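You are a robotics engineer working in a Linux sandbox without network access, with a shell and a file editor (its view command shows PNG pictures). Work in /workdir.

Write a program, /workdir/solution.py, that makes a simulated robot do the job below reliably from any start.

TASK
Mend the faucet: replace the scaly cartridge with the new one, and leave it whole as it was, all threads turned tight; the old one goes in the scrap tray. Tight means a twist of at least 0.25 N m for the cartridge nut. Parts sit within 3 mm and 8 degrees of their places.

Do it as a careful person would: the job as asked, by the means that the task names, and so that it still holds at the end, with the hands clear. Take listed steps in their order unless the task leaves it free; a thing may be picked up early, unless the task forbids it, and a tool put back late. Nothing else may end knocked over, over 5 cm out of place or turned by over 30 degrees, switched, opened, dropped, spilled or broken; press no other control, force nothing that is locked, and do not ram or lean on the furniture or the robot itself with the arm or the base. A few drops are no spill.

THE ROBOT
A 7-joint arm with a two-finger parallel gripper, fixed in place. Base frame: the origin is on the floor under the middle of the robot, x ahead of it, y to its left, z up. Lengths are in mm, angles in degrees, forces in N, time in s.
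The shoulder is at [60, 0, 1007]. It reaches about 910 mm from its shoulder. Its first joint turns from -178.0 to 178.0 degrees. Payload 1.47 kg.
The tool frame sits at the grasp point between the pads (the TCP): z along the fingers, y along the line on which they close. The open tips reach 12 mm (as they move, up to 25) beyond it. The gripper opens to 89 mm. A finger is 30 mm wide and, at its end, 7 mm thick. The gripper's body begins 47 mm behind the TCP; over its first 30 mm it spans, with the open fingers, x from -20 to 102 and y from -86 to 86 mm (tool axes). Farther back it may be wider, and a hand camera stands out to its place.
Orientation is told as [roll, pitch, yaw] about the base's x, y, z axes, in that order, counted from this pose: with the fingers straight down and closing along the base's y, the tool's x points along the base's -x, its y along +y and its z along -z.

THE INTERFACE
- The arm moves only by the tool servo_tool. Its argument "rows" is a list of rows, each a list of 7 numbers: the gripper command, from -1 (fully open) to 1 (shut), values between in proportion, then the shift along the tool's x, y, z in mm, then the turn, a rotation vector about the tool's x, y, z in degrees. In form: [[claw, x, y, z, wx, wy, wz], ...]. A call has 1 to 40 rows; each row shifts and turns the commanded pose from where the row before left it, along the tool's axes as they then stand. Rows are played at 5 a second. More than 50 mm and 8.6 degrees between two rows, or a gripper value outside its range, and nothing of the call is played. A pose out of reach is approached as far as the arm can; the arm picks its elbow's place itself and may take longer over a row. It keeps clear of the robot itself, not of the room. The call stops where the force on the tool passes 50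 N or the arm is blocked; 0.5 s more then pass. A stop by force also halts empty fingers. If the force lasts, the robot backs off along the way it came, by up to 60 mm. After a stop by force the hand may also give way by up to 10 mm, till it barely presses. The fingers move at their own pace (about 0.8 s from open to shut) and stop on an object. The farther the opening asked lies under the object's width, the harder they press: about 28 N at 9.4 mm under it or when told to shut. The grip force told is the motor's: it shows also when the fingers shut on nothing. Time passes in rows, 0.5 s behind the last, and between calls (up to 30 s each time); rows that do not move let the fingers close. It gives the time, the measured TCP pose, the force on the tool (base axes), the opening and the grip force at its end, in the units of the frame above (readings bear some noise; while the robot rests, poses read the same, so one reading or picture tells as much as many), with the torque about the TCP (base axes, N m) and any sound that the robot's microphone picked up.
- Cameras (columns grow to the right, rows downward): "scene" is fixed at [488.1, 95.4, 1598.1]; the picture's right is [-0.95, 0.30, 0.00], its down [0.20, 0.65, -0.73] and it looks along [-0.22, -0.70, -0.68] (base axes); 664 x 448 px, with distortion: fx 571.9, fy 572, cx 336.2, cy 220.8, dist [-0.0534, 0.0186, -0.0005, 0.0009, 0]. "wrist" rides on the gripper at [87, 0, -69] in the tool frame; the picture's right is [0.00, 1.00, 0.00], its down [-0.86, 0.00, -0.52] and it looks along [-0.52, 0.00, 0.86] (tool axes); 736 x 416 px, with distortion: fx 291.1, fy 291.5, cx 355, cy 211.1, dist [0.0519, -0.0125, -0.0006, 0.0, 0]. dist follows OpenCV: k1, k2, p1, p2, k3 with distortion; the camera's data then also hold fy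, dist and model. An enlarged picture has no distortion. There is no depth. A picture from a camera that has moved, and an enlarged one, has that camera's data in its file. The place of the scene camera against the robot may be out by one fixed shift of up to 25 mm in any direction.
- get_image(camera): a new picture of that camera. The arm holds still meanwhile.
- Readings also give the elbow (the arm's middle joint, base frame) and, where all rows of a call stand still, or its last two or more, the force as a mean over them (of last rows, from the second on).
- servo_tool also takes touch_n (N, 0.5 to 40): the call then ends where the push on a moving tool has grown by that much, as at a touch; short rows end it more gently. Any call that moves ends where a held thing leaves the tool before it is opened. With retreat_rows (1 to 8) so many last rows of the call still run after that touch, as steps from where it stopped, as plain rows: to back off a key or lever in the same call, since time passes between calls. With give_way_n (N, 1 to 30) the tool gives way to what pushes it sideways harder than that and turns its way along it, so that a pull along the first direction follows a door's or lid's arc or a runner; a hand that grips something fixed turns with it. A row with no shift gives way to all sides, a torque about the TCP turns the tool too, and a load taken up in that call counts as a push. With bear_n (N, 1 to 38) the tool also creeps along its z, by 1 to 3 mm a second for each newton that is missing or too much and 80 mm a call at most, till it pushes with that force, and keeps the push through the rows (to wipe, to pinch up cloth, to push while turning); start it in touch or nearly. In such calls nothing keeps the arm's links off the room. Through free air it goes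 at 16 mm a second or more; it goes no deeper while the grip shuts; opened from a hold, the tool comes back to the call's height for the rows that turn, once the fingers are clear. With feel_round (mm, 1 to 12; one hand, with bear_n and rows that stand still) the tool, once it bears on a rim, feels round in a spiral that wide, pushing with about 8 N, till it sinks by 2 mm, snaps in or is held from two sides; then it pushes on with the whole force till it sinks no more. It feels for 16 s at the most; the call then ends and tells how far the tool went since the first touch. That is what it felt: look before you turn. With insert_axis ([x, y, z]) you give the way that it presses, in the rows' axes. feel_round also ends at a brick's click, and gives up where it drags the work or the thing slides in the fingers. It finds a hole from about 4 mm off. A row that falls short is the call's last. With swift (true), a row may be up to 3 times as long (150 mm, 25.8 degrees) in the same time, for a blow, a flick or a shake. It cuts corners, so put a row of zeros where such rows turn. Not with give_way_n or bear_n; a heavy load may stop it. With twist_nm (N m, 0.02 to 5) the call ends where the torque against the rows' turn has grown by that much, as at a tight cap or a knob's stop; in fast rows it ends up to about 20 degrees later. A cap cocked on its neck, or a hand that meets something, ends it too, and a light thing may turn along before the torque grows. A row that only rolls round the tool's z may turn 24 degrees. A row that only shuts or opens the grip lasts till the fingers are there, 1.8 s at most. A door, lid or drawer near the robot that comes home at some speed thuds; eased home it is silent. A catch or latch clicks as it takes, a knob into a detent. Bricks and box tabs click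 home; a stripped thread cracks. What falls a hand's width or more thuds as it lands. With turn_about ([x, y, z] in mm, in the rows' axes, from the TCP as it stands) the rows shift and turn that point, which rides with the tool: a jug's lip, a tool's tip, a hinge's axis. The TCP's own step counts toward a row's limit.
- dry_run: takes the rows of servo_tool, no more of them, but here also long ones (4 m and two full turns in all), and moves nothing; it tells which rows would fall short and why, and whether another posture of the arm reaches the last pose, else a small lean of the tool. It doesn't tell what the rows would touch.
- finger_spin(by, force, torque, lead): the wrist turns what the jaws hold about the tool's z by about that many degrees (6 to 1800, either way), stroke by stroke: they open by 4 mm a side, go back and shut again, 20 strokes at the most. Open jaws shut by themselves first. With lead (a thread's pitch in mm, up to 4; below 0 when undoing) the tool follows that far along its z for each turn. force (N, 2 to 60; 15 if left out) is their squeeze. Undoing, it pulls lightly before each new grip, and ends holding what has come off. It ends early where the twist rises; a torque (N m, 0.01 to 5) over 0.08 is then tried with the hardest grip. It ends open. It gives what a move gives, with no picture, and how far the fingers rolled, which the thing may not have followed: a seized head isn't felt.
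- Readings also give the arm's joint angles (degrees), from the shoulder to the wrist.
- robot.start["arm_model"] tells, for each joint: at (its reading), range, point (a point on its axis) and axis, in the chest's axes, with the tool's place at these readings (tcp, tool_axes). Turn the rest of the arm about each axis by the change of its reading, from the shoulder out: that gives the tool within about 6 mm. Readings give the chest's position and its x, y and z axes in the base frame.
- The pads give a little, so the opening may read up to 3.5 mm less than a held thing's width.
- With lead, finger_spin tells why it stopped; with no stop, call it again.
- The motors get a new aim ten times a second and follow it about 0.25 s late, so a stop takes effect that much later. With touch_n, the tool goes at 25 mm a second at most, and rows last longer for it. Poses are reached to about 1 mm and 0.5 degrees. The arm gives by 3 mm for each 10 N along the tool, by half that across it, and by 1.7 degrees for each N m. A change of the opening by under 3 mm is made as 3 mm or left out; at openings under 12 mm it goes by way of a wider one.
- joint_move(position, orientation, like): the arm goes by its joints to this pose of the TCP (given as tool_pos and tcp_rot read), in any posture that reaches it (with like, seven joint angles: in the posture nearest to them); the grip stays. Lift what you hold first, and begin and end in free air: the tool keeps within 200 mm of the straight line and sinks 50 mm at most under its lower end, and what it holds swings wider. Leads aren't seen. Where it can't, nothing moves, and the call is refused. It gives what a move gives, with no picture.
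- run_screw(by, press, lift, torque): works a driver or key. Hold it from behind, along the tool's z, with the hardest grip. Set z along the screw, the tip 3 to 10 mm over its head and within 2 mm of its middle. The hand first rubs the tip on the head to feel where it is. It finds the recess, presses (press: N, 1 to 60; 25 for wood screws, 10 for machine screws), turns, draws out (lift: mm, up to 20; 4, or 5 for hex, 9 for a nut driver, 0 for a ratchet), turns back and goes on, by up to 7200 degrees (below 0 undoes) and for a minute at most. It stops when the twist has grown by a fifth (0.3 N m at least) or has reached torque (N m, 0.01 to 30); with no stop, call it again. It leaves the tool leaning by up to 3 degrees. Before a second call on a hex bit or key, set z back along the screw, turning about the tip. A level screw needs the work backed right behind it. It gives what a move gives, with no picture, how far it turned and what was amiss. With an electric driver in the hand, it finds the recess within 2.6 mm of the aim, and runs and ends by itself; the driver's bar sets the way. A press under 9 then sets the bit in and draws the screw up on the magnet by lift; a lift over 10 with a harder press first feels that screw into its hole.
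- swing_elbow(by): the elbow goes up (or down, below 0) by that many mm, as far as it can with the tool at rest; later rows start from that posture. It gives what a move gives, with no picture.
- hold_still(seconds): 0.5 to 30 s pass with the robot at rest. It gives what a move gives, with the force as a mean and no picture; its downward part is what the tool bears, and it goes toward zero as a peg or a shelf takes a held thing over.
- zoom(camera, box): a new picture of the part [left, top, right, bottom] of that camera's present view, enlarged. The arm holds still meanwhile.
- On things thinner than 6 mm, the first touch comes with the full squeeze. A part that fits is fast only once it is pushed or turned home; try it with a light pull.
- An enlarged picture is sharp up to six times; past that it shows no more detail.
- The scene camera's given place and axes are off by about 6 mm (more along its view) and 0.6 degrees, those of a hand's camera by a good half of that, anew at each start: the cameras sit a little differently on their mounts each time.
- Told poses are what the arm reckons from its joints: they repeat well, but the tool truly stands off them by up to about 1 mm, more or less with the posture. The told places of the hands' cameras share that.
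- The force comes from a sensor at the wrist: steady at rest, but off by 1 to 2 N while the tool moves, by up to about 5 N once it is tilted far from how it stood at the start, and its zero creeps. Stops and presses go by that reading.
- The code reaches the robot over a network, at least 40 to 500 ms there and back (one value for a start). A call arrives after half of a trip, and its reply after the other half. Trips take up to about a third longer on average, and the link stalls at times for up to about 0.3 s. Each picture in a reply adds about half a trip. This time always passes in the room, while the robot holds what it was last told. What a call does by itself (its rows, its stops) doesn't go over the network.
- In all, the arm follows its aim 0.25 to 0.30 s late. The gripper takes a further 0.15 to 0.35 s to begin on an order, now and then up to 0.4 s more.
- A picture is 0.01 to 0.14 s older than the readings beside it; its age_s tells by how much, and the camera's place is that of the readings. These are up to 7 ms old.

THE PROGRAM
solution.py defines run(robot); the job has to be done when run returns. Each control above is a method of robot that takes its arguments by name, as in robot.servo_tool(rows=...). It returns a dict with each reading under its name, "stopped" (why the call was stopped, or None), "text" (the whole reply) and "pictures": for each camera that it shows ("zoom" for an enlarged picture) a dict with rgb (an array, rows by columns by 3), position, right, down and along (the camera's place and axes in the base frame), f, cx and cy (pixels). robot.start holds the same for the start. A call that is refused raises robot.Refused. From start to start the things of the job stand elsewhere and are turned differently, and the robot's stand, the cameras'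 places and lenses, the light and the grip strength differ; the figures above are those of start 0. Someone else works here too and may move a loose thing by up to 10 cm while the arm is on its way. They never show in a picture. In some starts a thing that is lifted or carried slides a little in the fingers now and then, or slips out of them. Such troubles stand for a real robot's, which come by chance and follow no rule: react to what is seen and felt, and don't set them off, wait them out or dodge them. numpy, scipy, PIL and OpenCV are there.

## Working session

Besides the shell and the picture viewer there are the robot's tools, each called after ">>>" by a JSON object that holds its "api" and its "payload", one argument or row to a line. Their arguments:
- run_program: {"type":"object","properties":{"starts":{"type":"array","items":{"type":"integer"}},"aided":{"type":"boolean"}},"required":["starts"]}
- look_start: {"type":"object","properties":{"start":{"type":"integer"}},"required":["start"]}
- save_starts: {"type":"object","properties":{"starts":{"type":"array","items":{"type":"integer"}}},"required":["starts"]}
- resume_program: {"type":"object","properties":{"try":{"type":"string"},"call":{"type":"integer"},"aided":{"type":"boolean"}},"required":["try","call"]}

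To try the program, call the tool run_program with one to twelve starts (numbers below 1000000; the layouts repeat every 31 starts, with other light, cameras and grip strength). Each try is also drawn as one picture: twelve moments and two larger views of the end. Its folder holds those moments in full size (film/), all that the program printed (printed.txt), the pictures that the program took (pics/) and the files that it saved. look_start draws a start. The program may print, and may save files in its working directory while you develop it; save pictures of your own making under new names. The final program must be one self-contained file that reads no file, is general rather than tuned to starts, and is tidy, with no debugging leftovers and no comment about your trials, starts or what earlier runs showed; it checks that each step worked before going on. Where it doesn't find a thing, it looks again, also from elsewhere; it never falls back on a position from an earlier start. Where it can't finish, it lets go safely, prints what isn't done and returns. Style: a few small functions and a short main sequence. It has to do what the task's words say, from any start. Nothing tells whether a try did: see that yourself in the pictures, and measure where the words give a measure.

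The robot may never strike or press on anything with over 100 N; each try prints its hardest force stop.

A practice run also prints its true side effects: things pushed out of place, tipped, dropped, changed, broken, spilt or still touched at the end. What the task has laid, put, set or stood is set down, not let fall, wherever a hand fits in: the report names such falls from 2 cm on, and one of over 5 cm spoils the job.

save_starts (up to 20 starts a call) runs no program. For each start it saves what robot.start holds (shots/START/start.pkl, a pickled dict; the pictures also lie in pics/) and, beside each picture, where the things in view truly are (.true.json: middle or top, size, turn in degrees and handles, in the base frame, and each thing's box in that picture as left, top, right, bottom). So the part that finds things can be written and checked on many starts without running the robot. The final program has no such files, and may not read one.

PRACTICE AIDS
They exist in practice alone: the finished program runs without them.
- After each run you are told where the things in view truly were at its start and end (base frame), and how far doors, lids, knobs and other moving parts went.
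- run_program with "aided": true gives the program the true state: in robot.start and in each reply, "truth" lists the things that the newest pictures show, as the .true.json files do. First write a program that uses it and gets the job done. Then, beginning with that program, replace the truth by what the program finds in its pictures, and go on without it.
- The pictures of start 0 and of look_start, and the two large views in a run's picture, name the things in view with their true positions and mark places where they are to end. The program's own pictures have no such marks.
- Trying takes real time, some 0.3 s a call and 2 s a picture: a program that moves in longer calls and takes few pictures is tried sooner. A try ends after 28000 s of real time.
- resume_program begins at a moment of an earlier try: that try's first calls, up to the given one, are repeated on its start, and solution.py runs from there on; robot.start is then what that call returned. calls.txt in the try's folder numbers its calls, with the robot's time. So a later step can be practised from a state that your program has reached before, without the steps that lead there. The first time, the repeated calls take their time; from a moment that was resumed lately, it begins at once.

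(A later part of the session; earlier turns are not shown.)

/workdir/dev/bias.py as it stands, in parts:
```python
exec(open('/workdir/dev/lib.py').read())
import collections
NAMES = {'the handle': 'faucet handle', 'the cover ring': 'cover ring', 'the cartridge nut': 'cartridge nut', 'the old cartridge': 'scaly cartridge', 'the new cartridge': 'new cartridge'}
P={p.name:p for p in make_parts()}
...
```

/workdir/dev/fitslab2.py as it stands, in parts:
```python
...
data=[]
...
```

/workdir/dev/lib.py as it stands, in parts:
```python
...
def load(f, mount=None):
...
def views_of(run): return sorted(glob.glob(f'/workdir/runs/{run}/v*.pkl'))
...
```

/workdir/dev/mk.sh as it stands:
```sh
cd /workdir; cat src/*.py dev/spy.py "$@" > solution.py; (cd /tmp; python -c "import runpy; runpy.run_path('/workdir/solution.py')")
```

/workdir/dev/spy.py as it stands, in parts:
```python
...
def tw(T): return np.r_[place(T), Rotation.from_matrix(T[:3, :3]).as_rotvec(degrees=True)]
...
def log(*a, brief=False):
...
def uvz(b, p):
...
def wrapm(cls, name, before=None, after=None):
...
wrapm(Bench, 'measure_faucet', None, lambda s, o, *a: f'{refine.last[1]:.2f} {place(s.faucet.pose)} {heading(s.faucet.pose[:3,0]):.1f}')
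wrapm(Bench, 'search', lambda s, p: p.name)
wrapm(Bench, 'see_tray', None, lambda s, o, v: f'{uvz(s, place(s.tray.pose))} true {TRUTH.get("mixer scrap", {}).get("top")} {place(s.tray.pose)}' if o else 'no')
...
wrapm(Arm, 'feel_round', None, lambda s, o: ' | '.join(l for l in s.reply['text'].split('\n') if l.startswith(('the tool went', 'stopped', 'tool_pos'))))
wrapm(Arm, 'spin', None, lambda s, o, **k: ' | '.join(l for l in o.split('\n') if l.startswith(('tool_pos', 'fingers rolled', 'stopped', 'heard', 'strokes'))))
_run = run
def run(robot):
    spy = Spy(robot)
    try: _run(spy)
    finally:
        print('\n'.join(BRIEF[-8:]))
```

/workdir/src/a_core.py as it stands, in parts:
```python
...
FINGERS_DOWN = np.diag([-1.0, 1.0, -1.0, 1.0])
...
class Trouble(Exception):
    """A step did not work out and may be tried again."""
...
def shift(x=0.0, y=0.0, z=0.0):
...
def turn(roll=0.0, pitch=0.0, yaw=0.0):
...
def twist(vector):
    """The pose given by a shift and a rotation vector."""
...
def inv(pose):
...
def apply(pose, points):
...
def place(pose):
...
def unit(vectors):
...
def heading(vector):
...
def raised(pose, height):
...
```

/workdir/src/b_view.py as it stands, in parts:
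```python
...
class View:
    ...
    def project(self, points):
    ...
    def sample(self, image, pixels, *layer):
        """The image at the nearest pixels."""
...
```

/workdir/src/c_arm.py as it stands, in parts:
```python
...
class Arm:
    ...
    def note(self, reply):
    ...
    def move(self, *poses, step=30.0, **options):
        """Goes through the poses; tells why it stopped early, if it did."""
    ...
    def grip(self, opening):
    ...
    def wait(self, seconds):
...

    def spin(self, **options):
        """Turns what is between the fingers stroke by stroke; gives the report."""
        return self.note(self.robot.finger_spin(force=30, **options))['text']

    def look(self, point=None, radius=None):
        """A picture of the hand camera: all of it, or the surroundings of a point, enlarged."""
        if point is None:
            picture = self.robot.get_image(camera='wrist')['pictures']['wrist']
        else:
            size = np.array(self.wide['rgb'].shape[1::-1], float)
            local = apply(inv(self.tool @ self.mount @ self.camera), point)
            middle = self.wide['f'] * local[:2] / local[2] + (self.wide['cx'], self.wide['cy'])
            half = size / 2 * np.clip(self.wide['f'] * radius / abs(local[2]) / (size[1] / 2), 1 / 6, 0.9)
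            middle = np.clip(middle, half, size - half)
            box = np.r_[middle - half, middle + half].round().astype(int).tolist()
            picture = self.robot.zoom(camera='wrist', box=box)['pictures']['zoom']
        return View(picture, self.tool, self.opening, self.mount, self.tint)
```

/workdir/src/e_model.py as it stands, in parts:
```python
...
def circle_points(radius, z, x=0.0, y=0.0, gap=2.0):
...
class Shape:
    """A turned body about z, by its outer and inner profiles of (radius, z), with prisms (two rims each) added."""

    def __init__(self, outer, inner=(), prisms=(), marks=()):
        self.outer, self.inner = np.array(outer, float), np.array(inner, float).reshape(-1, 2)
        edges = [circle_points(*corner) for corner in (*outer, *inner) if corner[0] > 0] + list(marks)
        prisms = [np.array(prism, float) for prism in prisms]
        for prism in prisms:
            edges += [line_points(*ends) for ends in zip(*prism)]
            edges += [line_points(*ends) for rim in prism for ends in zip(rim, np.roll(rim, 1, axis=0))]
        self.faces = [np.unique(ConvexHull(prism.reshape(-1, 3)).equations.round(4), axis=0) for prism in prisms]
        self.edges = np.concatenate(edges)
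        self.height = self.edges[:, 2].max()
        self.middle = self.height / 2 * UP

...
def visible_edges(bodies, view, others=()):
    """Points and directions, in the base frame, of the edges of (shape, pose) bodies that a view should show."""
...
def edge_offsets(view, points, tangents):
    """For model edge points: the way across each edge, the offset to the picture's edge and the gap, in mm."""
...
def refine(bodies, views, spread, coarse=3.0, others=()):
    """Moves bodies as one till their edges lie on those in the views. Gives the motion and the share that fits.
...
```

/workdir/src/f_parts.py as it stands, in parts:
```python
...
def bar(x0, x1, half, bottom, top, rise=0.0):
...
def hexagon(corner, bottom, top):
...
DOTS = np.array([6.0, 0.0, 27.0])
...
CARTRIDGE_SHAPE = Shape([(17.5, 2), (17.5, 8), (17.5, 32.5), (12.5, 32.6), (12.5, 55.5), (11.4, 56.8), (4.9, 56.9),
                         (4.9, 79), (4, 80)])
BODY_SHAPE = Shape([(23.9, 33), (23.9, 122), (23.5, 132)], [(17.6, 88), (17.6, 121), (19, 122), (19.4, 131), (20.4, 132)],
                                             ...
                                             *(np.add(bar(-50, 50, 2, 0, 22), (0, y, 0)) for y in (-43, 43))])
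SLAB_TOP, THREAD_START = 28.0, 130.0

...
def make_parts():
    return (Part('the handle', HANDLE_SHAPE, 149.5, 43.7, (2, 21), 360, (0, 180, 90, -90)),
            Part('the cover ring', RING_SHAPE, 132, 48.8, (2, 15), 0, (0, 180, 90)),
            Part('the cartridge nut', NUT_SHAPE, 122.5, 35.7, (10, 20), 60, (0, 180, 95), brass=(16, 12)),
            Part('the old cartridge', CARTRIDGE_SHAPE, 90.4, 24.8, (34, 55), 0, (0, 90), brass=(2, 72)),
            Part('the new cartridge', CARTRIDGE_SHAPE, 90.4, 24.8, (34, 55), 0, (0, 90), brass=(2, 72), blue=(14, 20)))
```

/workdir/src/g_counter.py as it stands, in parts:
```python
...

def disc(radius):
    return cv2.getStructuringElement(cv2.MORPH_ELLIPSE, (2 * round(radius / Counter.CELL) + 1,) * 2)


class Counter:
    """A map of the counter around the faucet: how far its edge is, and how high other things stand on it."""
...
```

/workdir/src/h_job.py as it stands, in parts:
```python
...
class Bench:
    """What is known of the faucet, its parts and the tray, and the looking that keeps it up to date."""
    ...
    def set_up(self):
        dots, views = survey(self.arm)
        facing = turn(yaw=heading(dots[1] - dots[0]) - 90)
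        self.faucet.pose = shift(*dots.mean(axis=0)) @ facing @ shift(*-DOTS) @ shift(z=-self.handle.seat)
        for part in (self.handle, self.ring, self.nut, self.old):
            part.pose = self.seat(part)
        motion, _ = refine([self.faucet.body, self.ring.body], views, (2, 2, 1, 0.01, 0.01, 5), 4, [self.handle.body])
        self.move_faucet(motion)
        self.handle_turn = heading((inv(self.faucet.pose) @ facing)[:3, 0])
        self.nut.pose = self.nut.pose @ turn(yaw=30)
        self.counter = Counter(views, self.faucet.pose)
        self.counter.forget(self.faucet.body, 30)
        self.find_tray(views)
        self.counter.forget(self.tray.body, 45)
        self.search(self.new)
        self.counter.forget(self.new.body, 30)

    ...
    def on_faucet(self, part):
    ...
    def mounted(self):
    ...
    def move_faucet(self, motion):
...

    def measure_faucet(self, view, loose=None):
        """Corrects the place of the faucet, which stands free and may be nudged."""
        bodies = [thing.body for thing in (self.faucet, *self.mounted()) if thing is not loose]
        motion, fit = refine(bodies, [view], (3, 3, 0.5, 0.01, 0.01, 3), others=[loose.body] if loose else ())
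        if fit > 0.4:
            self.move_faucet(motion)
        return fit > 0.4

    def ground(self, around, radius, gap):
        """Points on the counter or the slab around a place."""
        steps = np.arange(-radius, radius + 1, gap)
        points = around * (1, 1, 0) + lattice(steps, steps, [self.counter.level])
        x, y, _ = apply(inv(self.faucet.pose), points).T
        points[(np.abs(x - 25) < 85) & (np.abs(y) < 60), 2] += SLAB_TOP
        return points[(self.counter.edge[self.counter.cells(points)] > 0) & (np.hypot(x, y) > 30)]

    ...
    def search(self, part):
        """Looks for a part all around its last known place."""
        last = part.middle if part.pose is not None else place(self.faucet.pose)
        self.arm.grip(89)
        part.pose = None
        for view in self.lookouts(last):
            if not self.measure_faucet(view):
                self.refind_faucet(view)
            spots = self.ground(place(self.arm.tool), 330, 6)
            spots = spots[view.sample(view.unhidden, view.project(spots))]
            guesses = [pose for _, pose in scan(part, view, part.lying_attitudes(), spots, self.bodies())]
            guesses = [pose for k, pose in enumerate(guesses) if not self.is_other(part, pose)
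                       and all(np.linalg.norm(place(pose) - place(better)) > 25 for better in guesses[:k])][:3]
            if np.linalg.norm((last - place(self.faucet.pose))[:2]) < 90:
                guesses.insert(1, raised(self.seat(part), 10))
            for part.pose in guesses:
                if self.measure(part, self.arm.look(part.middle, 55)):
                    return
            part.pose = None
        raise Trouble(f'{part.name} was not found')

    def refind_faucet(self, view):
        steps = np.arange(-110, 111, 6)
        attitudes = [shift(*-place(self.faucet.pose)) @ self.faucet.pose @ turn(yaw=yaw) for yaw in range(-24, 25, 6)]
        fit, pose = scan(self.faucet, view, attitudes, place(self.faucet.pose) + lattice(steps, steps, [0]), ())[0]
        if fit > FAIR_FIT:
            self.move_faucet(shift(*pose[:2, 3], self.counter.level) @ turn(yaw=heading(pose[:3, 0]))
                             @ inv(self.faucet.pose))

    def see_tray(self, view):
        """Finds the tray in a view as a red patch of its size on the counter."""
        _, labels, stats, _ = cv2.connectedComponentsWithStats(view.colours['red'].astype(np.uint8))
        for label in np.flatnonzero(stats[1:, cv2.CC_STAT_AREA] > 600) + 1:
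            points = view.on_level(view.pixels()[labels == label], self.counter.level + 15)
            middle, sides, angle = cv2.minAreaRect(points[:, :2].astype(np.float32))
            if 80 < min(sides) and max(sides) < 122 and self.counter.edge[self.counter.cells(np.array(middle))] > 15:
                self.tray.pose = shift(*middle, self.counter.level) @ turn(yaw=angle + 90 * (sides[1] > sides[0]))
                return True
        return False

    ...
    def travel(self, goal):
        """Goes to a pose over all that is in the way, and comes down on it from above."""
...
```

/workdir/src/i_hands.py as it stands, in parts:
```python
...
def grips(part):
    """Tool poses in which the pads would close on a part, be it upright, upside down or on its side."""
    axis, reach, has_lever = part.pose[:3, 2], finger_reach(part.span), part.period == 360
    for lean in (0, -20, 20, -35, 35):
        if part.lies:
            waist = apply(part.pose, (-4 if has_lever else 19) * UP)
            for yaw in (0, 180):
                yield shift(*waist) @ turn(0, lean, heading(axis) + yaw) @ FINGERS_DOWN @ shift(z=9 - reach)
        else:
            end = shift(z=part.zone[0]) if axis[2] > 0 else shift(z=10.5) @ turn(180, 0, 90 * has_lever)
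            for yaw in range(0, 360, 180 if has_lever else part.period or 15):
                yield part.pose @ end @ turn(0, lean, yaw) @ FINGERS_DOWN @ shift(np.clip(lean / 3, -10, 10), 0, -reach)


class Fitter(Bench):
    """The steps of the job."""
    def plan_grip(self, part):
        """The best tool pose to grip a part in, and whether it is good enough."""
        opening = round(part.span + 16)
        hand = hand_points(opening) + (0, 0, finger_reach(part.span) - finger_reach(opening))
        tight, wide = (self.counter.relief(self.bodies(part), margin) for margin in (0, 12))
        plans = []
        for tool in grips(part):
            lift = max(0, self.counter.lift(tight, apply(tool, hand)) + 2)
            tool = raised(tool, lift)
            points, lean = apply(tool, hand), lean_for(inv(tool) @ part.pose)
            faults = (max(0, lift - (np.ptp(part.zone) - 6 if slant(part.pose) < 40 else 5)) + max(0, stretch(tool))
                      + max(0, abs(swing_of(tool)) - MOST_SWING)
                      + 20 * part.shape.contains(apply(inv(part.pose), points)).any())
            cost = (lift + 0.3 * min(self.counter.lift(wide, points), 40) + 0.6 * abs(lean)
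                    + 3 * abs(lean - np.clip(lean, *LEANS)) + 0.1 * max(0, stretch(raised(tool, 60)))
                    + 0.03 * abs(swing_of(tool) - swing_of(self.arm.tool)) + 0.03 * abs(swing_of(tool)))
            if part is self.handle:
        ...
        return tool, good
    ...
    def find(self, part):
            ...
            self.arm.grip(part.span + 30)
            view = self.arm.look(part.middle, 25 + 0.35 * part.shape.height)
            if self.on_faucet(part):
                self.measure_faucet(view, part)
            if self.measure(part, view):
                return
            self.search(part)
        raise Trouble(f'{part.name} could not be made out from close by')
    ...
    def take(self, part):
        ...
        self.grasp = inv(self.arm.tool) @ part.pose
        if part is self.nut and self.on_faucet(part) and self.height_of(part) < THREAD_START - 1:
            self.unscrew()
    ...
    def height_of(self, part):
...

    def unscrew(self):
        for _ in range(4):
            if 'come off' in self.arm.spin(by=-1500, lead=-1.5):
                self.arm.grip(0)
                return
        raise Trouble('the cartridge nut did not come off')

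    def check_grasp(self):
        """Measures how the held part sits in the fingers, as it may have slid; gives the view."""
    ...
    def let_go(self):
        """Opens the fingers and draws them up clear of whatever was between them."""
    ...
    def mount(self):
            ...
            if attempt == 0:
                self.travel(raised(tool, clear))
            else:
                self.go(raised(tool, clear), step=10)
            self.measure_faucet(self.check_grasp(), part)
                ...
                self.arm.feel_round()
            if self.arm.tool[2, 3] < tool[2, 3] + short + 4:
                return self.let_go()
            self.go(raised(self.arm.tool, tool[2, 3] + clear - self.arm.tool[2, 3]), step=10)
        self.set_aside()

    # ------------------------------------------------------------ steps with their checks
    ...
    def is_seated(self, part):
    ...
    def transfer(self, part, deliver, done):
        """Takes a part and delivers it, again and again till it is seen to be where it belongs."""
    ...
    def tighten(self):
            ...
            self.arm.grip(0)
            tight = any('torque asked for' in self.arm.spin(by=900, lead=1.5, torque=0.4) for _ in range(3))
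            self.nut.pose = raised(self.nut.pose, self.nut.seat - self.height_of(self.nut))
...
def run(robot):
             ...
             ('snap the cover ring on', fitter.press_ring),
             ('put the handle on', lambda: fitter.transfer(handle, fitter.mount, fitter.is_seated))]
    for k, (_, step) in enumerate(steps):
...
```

View /tmp/m1.png

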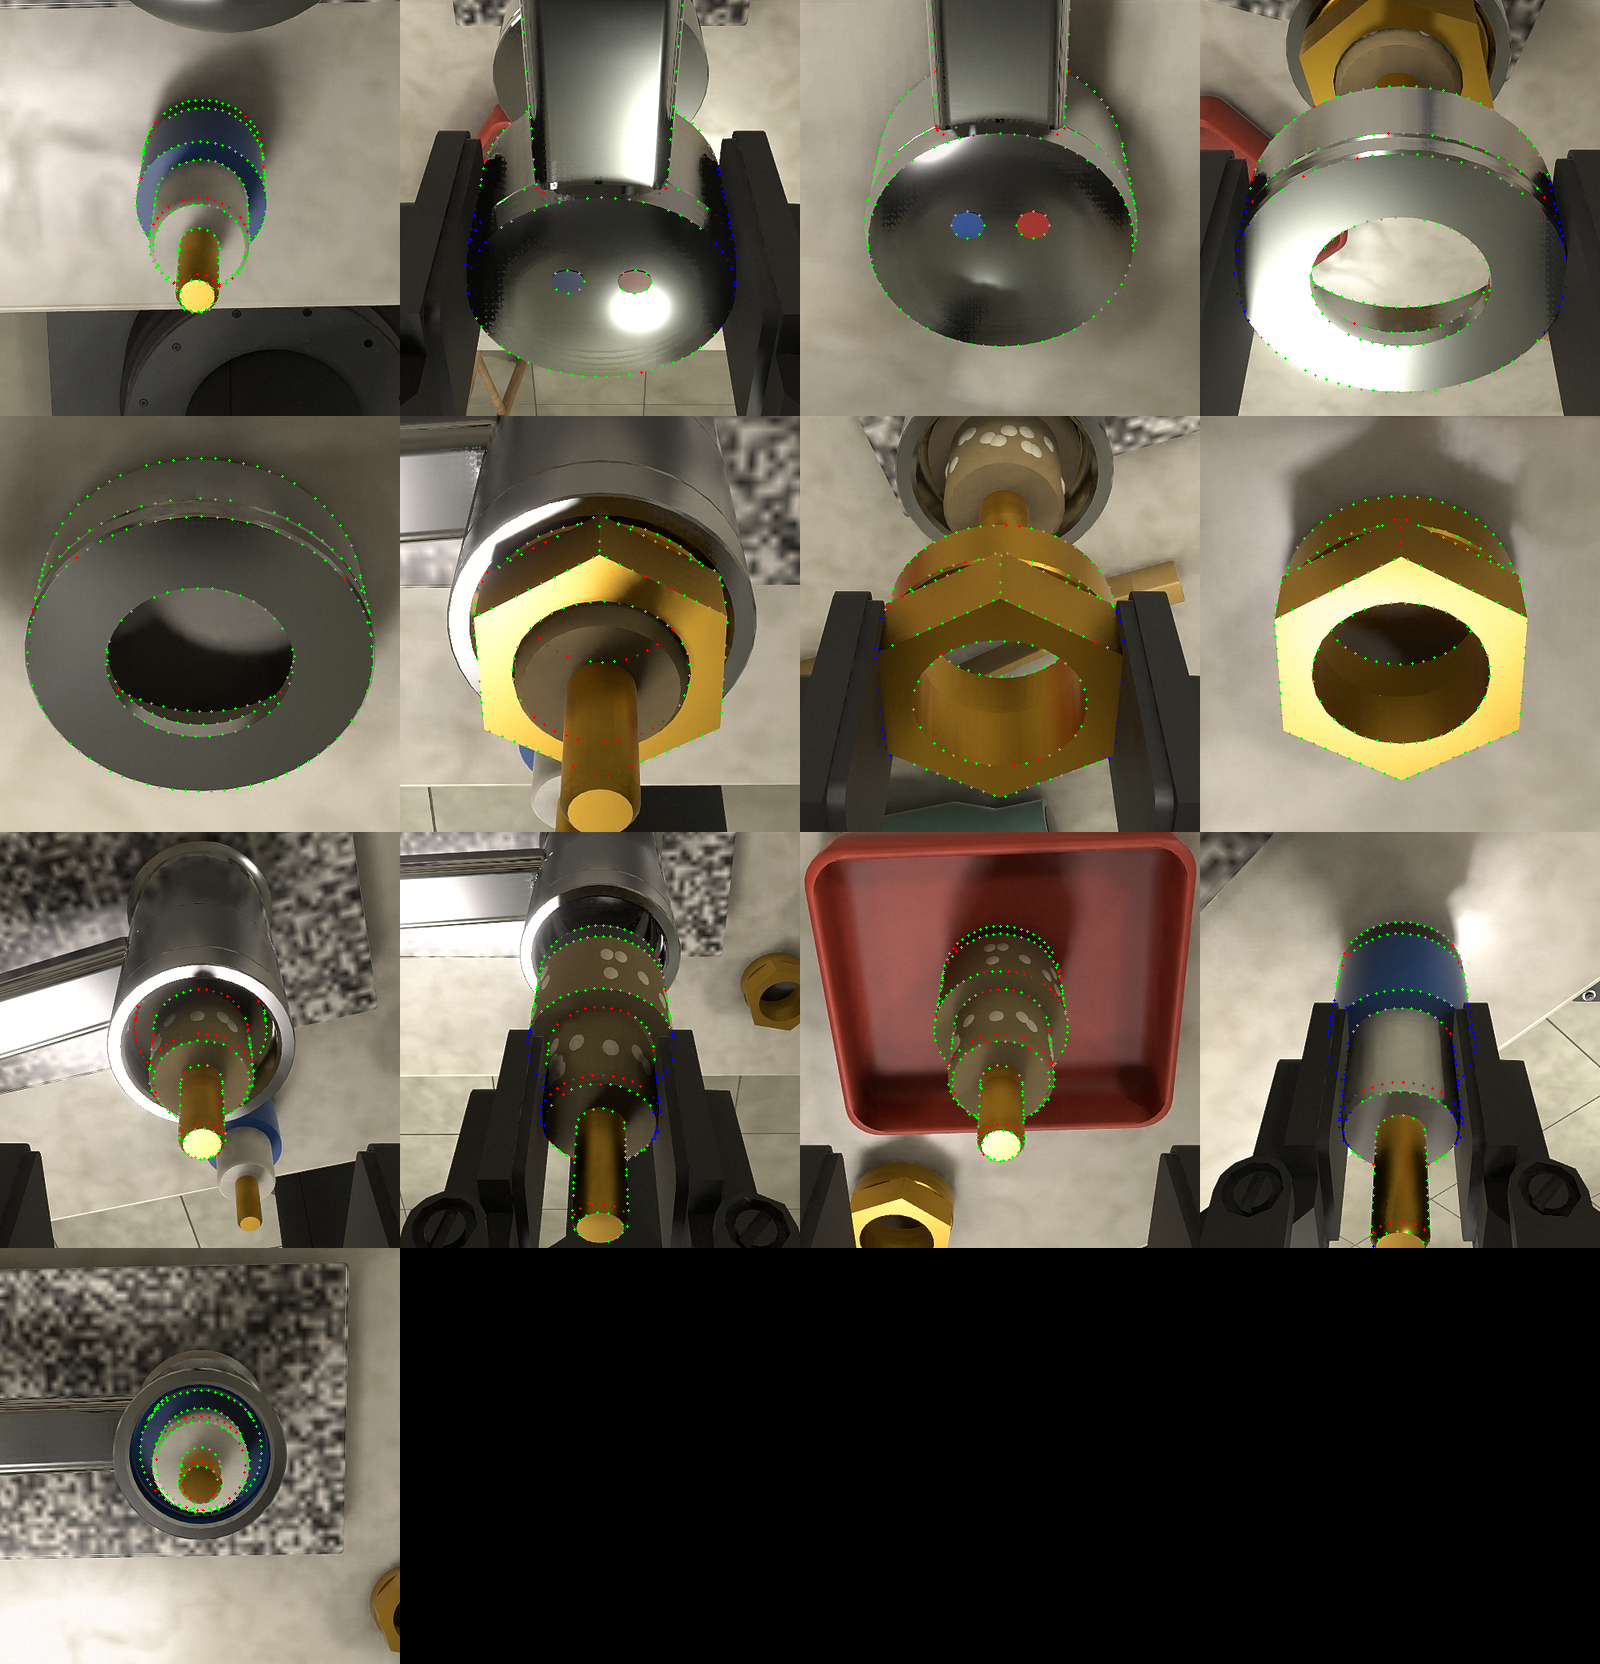

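```bash
cd /workdir; python - <<'E'
def sub(f,a,b,n=1):
    s=open(f).read(); assert s.count(a)==n,(f,a,s.count(a)); open(f,'w').write(s.replace(a,b))
M='src/e_model.py'
sub(M,'''with prisms (two rims each) added."""

    def __init__(self, outer, inner=(), prisms=(), marks=()):''','''with prisms (two rims each) added.

    marks are further lines on it; soft lists the heights of corners that are too round to show as an edge.
    """

    def __init__(self, outer, inner=(), prisms=(), marks=(), soft=()):''')
sub(M,"edges = [circle_points(*corner) for corner in (*outer, *inner) if corner[0] > 0] + list(marks)","edges = [circle_points(radius, z) for radius, z in (*outer, *inner) if radius > 0 and z not in soft] + list(marks)")
sub('src/f_parts.py',"(4.9, 79), (4, 80)])","(4.9, 79), (4, 80)], soft=(55.5, 79))")
E
cat > dev/fitshape.py <<'E'
exec(open('/workdir/dev/lib.py').read())
NAMES = {'the handle': 'faucet handle', 'the cover ring': 'cover ring', 'the cartridge nut': 'cartridge nut', 'the old cartridge': 'scaly cartridge', 'the new cartridge': 'new cartridge'}
which=sys.argv[1]
# parameters, builder, true centre in the shape's frame
S={'ring':([24.5,0,24.5,11.7,24.1,15.8,13.4,12.9,13.1],lambda a:Shape([(a[0],a[1]),(a[2],a[3]),(a[4],a[5])],[(22,a[1]),(22,a[7]-.1),(a[6],a[7]),(a[8],a[5])]),(0,0,8)),
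   'nut':([18.9,0,8.8,13.5,12.9,20.2,20.6,9.3],lambda a:Shape([(a[0],a[1]),(a[0],a[2])],[(a[3],a[1]),(a[4],a[5])],[hexagon(a[6],a[7],a[5])]),(0,0,10)),
   'handle':([21.9,0,20.7,20.8,24.7,27,9.5,15.6,21.8,7,2.5,6,5],lambda a:Shape([(a[0],a[1]),(a[0],a[2]),(a[3],a[4]),(0,27.3)],[(5.5,a[1]),(5.5,19)],[bar(19,87,*a[6:10])],[circle_points(a[10],a[5],a[11],y) for y in (-a[12],a[12])]),(32.5,0,14.5)),
   'cartridge':([17.5,2,8,32.5,12.5,32.6,11.4,56.8,4.9,4,80],lambda a:Shape([(a[0],a[1]),(a[0],a[2]),(a[0],a[3]),(a[4],max(a[5],a[3]+.05)),(a[4],55.5),(a[6],a[7]),(a[8],a[7]+.1),(a[8],79),(a[9],a[10])],soft=(55.5,79)),(0,0,40))}
a,build,centre=S[which]; a=np.array(a,float); centre=np.array(centre,float)
D=[]
for f in sorted(glob.glob('/workdir/runs/02[24]_*/m*.pkl')):
    m=pickle.load(open(f,'rb'))
    if not m['part'].endswith(which) or not m['out'] or (m['held']!=m['part'] and m['pose'][2,3]>880): continue
    v=load(f.replace('/m','/v')); t=v.d['truth'].get(NAMES[m['part']])
    if not t or t.get('tilt',0)>5 or np.abs(apply(m['pose'],centre)-t['centre']).max()>5: continue
    D.append([v,m['pose'],np.array(t['centre']),m['held']==m['part']])
D=D[::max(1,len(D)//30)]
def score(a):
    sh=build(a); tot=0
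    for v,pose,*_ in D:
        p,t=visible_edges([(sh,pose)],v); ok=v.sample(v.unhidden,v.project(p))
        gap=edge_offsets(v,p[ok],t[ok])[2]; tot+=np.exp(-0.5*(gap/0.25)**2).mean()
    return tot/len(D)
for it in range(4):
    sh=build(a); E=[]
    for d in D:
        mo,fit=refine([(sh,d[1])],[d[0]],(5,5,4,10,10,15),1.0); d[1]=mo@d[1]
        c=apply(d[1],centre); ray=unit(c-d[0].eye); E.append([*(d[0].tool[:3,:3].T@(c-d[2])),(c-d[2])@ray/np.linalg.norm(c-d[0].eye)*100,fit,d[3]])
    E=np.array(E); print(which,len(D),a.round(2).tolist(),'held',E[E[:,5]==1].mean(0)[:5],'free',E[E[:,5]==0].mean(0)[:5],flush=True)
    if it==3: break
    k=1-E[:,3].mean()/100*0.8
    for d in D:
        c=apply(d[1],centre); d[1]=shift(*(d[0].eye-c)*(1-k))@d[1]
    for i in range(len(a)):
        a[i]+=max((score(a+x*np.eye(len(a))[i]),x) for x in (-.4,-.2,-.08,0,.08,.2,.4))[1]
E
(python dev/fitshape.py ring; python dev/fitshape.py handle) > /tmp/o1 2>&1 & (python dev/fitshape.py nut; python dev/fitshape.py cartridge) > /tmp/o2 2>&1; wait; cat /tmp/o1 /tmp/o2
```

```text
ring 57 [24.5, 0.0, 24.5, 11.7, 24.1, 15.8, 13.4, 12.9, 13.1] held [-1.65  0.55  1.32  1.7   0.86] free [-1.02  0.68  1.28  1.13  0.88]
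ring 57 [24.1, 0.0, 24.3, 11.78, 23.7, 15.6, 13.2, 12.9, 13.02] held [-0.24  0.55 -0.11  0.08  0.87] free [ 0.33  0.68 -0.52 -0.43  0.88]
ring 57 [24.02, 0.0, 24.3, 11.78, 23.78, 15.6, 13.12, 12.9, 13.02] held [-0.11  0.55 -0.23 -0.06  0.88] free [ 0.3   0.68 -0.49 -0.4   0.9 ]
ring 57 [24.1, 0.2, 24.3, 11.78, 23.86, 15.6, 13.12, 12.9, 13.02] held [-0.08  0.55 -0.23 -0.07  0.89] free [ 0.23  0.68 -0.37 -0.3   0.9 ]
handle 47 [21.9, 0.0, 20.7, 20.8, 24.7, 27.0, 9.5, 15.6, 21.8, 7.0, 2.5, 6.0, 5.0] held [-1.28  0.16  1.29  1.79  0.77] free [-0.83 -0.04  0.53  0.61  0.84]
handle 47 [21.82, 0.4, 20.3, 20.4, 24.3, 26.6, 9.42, 15.2, 22.2, 6.6, 2.5, 6.0, 4.92] held [-0.42  0.15  0.33  0.52  0.79] free [-0.04 -0.12 -0.65 -0.44  0.81]
handle 47 [21.74, 0.4, 20.1, 20.48, 24.22, 26.68, 9.42, 15.28, 22.28, 7.0, 2.42, 5.92, 4.92] held [-0.34  0.15  0.18  0.34  0.8 ] free [ 0.09 -0.13 -0.94 -0.68  0.85]
handle 47 [21.74, 0.6, 20.18, 20.48, 24.22, 26.68, 9.42, 15.28, 22.28, 7.2, 2.42, 5.92, 4.92] held [-0.24  0.15  0.08  0.21  0.81] free [ 0.12 -0.13 -1.   -0.73  0.85]
nut 48 [18.9, 0.0, 8.8, 13.5, 12.9, 20.2, 20.6, 9.3] held [-0.41  0.03  0.52  0.51  0.86] free [-0.41 -0.05  0.34  0.35  0.91]
nut 48 [18.9, 0.2, 8.8, 13.5, 12.9, 20.12, 20.52, 9.22] held [-0.05  0.03  0.12  0.09  0.87] free [-0.08 -0.05 -0.11 -0.02  0.92]
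nut 48 [18.9, 0.2, 8.8, 13.5, 12.9, 20.12, 20.44, 9.14] held [-0.    0.03  0.06  0.03  0.87] free [ 0.07 -0.05 -0.32 -0.2   0.92]
nut 48 [18.9, 0.2, 8.72, 13.5, 12.9, 20.12, 20.44, 9.14] held [-0.03  0.03  0.08  0.06  0.87] free [ 0.06 -0.06 -0.31 -0.19  0.92]
cartridge 51 [17.5, 2.0, 8.0, 32.5, 12.5, 32.6, 11.4, 56.8, 4.9, 4.0, 80.0] held [-0.66  0.46  1.15  1.01  0.78] free [-0.29  0.1   0.99  0.4   0.77]
cartridge 51 [17.3, 1.8, 8.0, 32.58, 12.42, 32.68, 11.4, 56.6, 4.9, 4.0, 79.92] held [-0.13  0.45  0.61  0.43  0.79] free [ 0.73 -0.11 -0.35 -0.35  0.78]
cartridge 51 [17.3, 1.88, 8.0, 32.58, 12.42, 32.68, 11.32, 56.52, 4.9, 4.0, 79.92] held [-0.03  0.45  0.47  0.3   0.8 ] free [ 0.87 -0.13 -0.55 -0.46  0.78]
cartridge 51 [17.3, 1.8, 8.0, 32.58, 12.42, 32.68, 11.32, 56.52, 4.9, 4.0, 79.92] held [-0.02  0.45  0.46  0.29  0.8 ] free [ 0.88 -0.13 -0.58 -0.47  0.78]
```

```bash
cd /workdir; python - <<'E'
def sub(f,a,b,n=1):
    s=open(f).read(); assert s.count(a)==n,(f,a,s.count(a)); open(f,'w').write(s.replace(a,b))
P='src/f_parts.py'
s=open(P).read(); a=s.index('DOTS = '); b=s.index('SLAB_TOP, THREAD')
s=s[:a]+'''DOTS = np.array([5.9, 0.0, 26.7])
HANDLE_SHAPE = Shape([(21.8, 0.4), (21.8, 20.3), (20.5, 24.3), (0, 27)], [(5.5, 0.4), (5.5, 19)],
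                     [bar(19, 87, 9.4, 15.3, 22.2, 7.1)], [circle_points(2.45, DOTS[2], DOTS[0], y) for y in (-4.9, 4.9)])
RING_SHAPE = Shape([(24.1, 0.2), (24.3, 11.8), (23.85, 15.6)], [(22, 0.2), (22, 12.8), (13.1, 12.9), (13, 15.6)])
NUT_SHAPE = Shape([(18.9, 0.2), (18.9, 8.8)], [(13.5, 0.2), (12.9, 20.1)], [hexagon(20.5, 9.2, 20.1)])
CARTRIDGE_SHAPE = Shape([(17.3, 1.8), (17.3, 8), (17.3, 32.6), (12.4, 32.7), (12.4, 55.5), (11.3, 56.5), (4.9, 56.6),
                         (4.9, 79), (4, 79.9)], soft=(55.5, 79))
NECK = [(23.9, 122), (23.5, 132)], [(17.6, 88), (17.6, 121), (19, 122), (19.4, 131), (20.4, 132)]
NECK_SHAPE = Shape([(23.9, 100), *NECK[0]], NECK[1], soft=(88, 100))
BODY_SHAPE = Shape([(23.9, 33), *NECK[0]], NECK[1], [bar(22, 111, 11, 71, 85.5, 15), bar(-60, 110, 60, 0, 28)])
TRAY_SHAPE = Shape([(0, 0), (0, 1)], prisms=[bar(-50, 50, 45, 0, 4), bar(-50, -46, 45, 0, 22), bar(46, 50, 45, 0, 22),
                                             *(np.add(bar(-50, 50, 2, 0, 22), (0, y, 0)) for y in (-43, 43))])
'''+s[b:]
open(P,'w').write(s)
sub('src/g_counter.py','def disc(radius):','''def speckles(view, faucet, margin=0):
    """The pattern that a view shows in the plane of the slab's top: one pixel a mm, along the faucet's axes."""
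    x, y = np.meshgrid(np.arange(-57 - margin, 108 + margin), np.arange(-57 - margin, 58 + margin))
    pixels = view.project(apply(faucet, np.dstack([x, y, 0 * x + SLAB_TOP]))).astype(np.float32)
    grey = cv2.remap(np.log(view.rgb.mean(axis=2, dtype=np.float32) + 20), pixels, None, cv2.INTER_LINEAR)
    grain = cv2.GaussianBlur(grey, (0, 0), 1) - cv2.GaussianBlur(grey, (0, 0), 3)
    return np.tanh(grain / 0.06) * view.sample(view.unhidden, pixels)


def match_slab(view, faucet, pattern):
    """How well the slab's pattern is found again in a view, and the faucet's pose then."""
    def attempt(pose, margin):
        scores = cv2.matchTemplate(speckles(view, pose, margin), pattern, cv2.TM_CCORR) / np.square(pattern).sum()
        row, column = np.unravel_index(scores.argmax(), scores.shape)
        return scores.max(), pose @ shift(column - margin, row - margin)

    _, pose = max((attempt(faucet @ turn(yaw=yaw), 110) for yaw in np.arange(-30, 31, 1.5)), key=lambda entry: entry[0])
    return max((attempt(pose @ turn(yaw=yaw), 3) for yaw in np.arange(-1, 1.1, 0.25)), key=lambda entry: entry[0])


def disc(radius):''')
E
cat > /tmp/a.py <<'E'
exec(open('/workdir/dev/fitslab2.py').read().split('def ortho')[0])
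import time
for k in range(8):
    vs=[v for v,_ in data[8*k:8*k+8]]; pose=data[8*k][1]; R=[]
    S=[speckles(v,pose) for v in vs]
    for j,v in enumerate(vs):
        pat=np.mean(S[:j]+S[j+1:],axis=0); t=time.time()
        s,p=match_slab(v,pose@twist([30,-20,0,0,0,7]),pat); t=time.time()-t
        s0,_=match_slab(v,pose@twist([30,-20,0,0,0,70]),pat)
        R.append([*tw(inv(pose)@p)[[0,1,5]],s,s0])
    R=np.array(R); print(np.abs(R[:,:3]).max(0),R[:,3],R[:,4].max().round(2),round(t,2))
    run=vs[0].file.split('/')[-2]
    for f in views_of(run)[20:]:
        d=pickle.load(open(f,'rb'))
        if d['point'] is None and int(f[-7:-4])>31:
            s,p=match_slab(load(f),pose,np.mean(S,axis=0)); print('   ',f[-20:],round(s,2),tw(inv(pose)@p)[[0,1,5]])
E
python /tmp/a.py
```

```text
[0.83 1.26 0.25] [0.88 0.88 0.86 0.88 0.9  0.96 0.87 0.67] 0.17 1.23
    /024_start2/v034.pkl 0.93 [ 0. -1.  0.]
    /024_start2/v103.pkl 0.51 [ 4.    1.   -0.25]
[1.18 1.27 0.5 ] [0.72 0.84 0.77 0.84 0.87 1.06 1.   0.77] 0.2 1.53
    /024_start3/v033.pkl 0.92 [4.   2.01 0.5 ]
    /024_start3/v037.pkl 0.96 [ 1.    0.   -0.25]
    /024_start3/v109.pkl 0.41 [ 1.   -2.01 -0.75]
[1.18 0.75 0.25] [0.65 0.84 0.85 0.79 0.85 0.96 0.86 0.74] 0.16 1.34
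    /024_start5/v034.pkl 0.9 [ 0.    0.   -0.25]
    /024_start5/v104.pkl 0.31 [ 1. -1.  0.]
[1.18 1.26 0.25] [0.5  0.92 0.85 0.87 0.88 0.91 0.91 0.78] 0.15 1.21
    /024_start7/v034.pkl 0.91 [0. 0. 0.]
    /024_start7/v105.pkl 0.38 [3.   3.   0.25]
    /024_start7/v133.pkl 1.08 [0. 0. 0.]
[0.82 0.74 0.25] [0.58 0.81 0.81 0.82 0.88 0.88 0.77 0.76] 0.15 2.25
    /024_start8/v034.pkl 0.94 [ 0.   -0.   -0.25]
    /024_start8/v145.pkl 0.14 [ 3.35 -6.83  3.75]
    /024_start8/v173.pkl 1.08 [ 2.54 -6.83  4.  ]
[0.82 0.74 0.25] [0.58 0.86 0.8  0.79 0.82 0.88 0.85 0.74] 0.14 1.19
    024_start11/v034.pkl 0.88 [-0.  0.  0.]
    024_start11/v104.pkl 0.57 [1. 1. 0.]
    024_start11/v132.pkl 1.06 [-0.  0.  0.]
[0.82 0.74 0.25] [0.44 0.9  0.83 0.82 0.86 0.91 0.84 0.77] 0.15 1.2
    024_start13/v034.pkl 0.87 [0. 0. 0.]
[0.83 1.26 0.25] [0.55 0.88 0.83 0.84 0.86 0.89 0.91 0.71] 0.17 1.09
    024_start20/v033.pkl 0.96 [ 1. -4.  0.]
    024_start20/v037.pkl 0.87 [ 0. -0.  0.]
    024_start20/v107.pkl 0.83 [1. 1. 0.]
```

```bash
cd /workdir; python - <<'E'
def sub(f,a,b,n=1):
    s=open(f).read(); assert s.count(a)==n,(f,a,s.count(a)); open(f,'w').write(s.replace(a,b))
def cut(f,a,b,new=''):
    s=open(f).read(); i=s.index(a); j=s.index(b,i); open(f,'w').write(s[:i]+new+s[j:])
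J='src/h_job.py'; H='src/i_hands.py'
sub(J,"(2, 2, 1, 0.01, 0.01, 5), 4, [self.handle.body])","(1, 1, 0.001, 0.001, 0.001, 5), 4, [self.handle.body])")
sub(J,"        self.counter = Counter(views","        self.pattern = np.mean([speckles(view, self.faucet.pose) for view in views], axis=0)\n        self.counter = Counter(views")
cut(J,"    def measure_faucet(","    def ground(",'''    def track_faucet(self, view):
        """Finds the faucet again in a wide view, as it stands free and may be moved; tells whether it was seen."""
        score, pose = match_slab(view, raised(self.faucet.pose, self.counter.level - self.faucet.pose[2, 3]), self.pattern)
        if score > 0.3:
            self.move_faucet(pose @ inv(self.faucet.pose))
        return score > 0.3

    def measure_faucet(self, view, loose):
        """Corrects the faucet's place from a close view of its neck and of the parts on it, but for a loose one."""
        bodies = [(NECK_SHAPE, self.faucet.pose)] + [part.body for part in self.mounted() if part is not loose]
        motion, fit = refine(bodies, [view], (1.5, 1.5, 0.3, 0.001, 0.001, 0.001), 1.5, [loose.body])
        if fit > 0.4:
            self.move_faucet(motion)

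''')
sub(J,'''            if not self.measure_faucet(view):
                self.refind_faucet(view)
''','''            self.track_faucet(view)
''')
cut(J,"    def refind_faucet(","    def see_tray(")
sub(H,'''            view = self.arm.look(part.middle, 25 + 0.35 * part.shape.height)
            if self.on_faucet(part):
''','''            if self.on_faucet(part):
                self.track_faucet(self.arm.look())
            view = self.arm.look(part.middle, 25 + 0.35 * part.shape.height)
            if self.on_faucet(part):
''')
sub(H,'''                self.travel(raised(tool, clear))
            else:''','''                self.travel(raised(tool, clear))
                self.track_faucet(self.arm.look())
            else:''')
sub(H,"if part is self.nut and self.on_faucet(part) and self.height_of(part) < THREAD_START - 1:","if part is self.nut and self.is_seated(part):")
cut(H,"    def unscrew(","    def check_grasp(",'''    def unscrew(self):
        stop = self.arm.spin(by=-1500, lead=-1.5)
        if 'come off' not in stop:
            raise Trouble(f'the cartridge nut did not come off ({stop})')
        self.arm.grip(0)

''')
sub(H,"tight = any('torque asked for' in self.arm.spin(by=900, lead=1.5, torque=0.4) for _ in range(3))","tight = 'torque asked for' in self.arm.spin(by=900, lead=1.5, torque=0.4)")
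sub(H,'''            if self.arm.tool[2, 3] < tool[2, 3] + short + 4:
                return self.let_go()
''','''            if self.arm.tool[2, 3] < tool[2, 3] + short + 4:
                self.let_go()
                part.pose = tool @ self.grasp
                return
''')
cut('src/c_arm.py',"    def spin(","    def look(",'''    def spin(self, **options):
        """Turns what is between the fingers stroke by stroke, till that ends by itself; tells why it did."""
        for _ in range(4):
            if self.note(self.robot.finger_spin(force=30, **options))['stopped']:
                return self.reply['stopped']
        return 'it turns without end'

''')
sub(H,'''            for yaw in (0, 180):
                yield shift(*waist) @ turn(0, lean, heading(axis) + yaw) @ FINGERS_DOWN @ shift(z=9 - reach)
''','''            for yaw, roll in product((0, 180), (0, -25, 25)):
                yield (shift(*waist) @ turn(roll, 0, heading(axis) + yaw) @ turn(0, lean) @ FINGERS_DOWN
                       @ shift(z=9 - reach))
''')
sub(H,"0.6 * abs(lean)\n","0.6 * abs(lean) + 30 * abs(tool[2, 1])\n")
sub(H,'''('put the handle on', lambda: fitter.transfer(handle, fitter.mount, fitter.is_seated))]''','''('put the handle on', lambda: fitter.transfer(handle, fitter.mount, fitter.is_seated)),
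             ('see that the old cartridge is still in the tray', lambda: fitter.transfer(old, fitter.discard, fitter.in_tray))]''')
S='dev/spy.py'
sub(S,"wrapm(Bench, 'search'","wrapm(Bench, 'track_faucet', None, lambda s, o, v: f'{o} {place(s.faucet.pose)} {heading(s.faucet.pose[:3,0]):.1f}')\nwrapm(Bench, 'search'")
cut(S,"wrapm(Arm, 'spin'","_run = run","wrapm(Arm, 'spin', None, lambda s, o, **k: f'{o} {s.reply[\"tool_pos\"]} {s.reply.get(\"heard\") or \"\"}')\n")
sub(S,"print('\\n'.join(BRIEF[-8:]))","print(len(BRIEF), 'troubles')")
E
cat > dev/drop.py <<'E'


# ======================= development only: lets loads fall, to practise recovery =======================
DROP = dict(chance=0.3, left=3, rng=None, armed=None)
_take = Fitter.take
def _take2(s, part):
    if DROP['rng'] is None: DROP['rng'] = np.random.default_rng(int(abs(s.arm.robot.start['pictures']['scene']['f']) * 1000) + SEED)
    _take(s, part)
    DROP['armed'] = DROP['left'] > 0 and DROP['rng'].random() < DROP['chance']
Fitter.take = _take2
_go1 = Bench.go
def _go2(s, *poses, **k):
    if DROP['armed'] and s.held and len(poses) > 4:
        DROP['armed'] = False; DROP['left'] -= 1
        n = int(DROP['rng'].integers(1, len(poses) + 1))
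        s.arm.move(*poses[:n]); s.held.pose = s.arm.tool @ s.grasp
        log(f'[{s.arm.robot.n} t{s.arm.robot.clock:.0f}] DROP {s.held.name} at {uvz(s, s.held.middle)}')
        s.arm.grip(s.arm.opening + 12); s.arm.wait(0.5); s.arm.grip(0)
        return _go1(s, s.arm.tool)
    return _go1(s, *poses, **k)
Bench.go = _go2
SEED = 1
E
sh dev/mk.sh dev/drop.py
```

```text
(no output)
```

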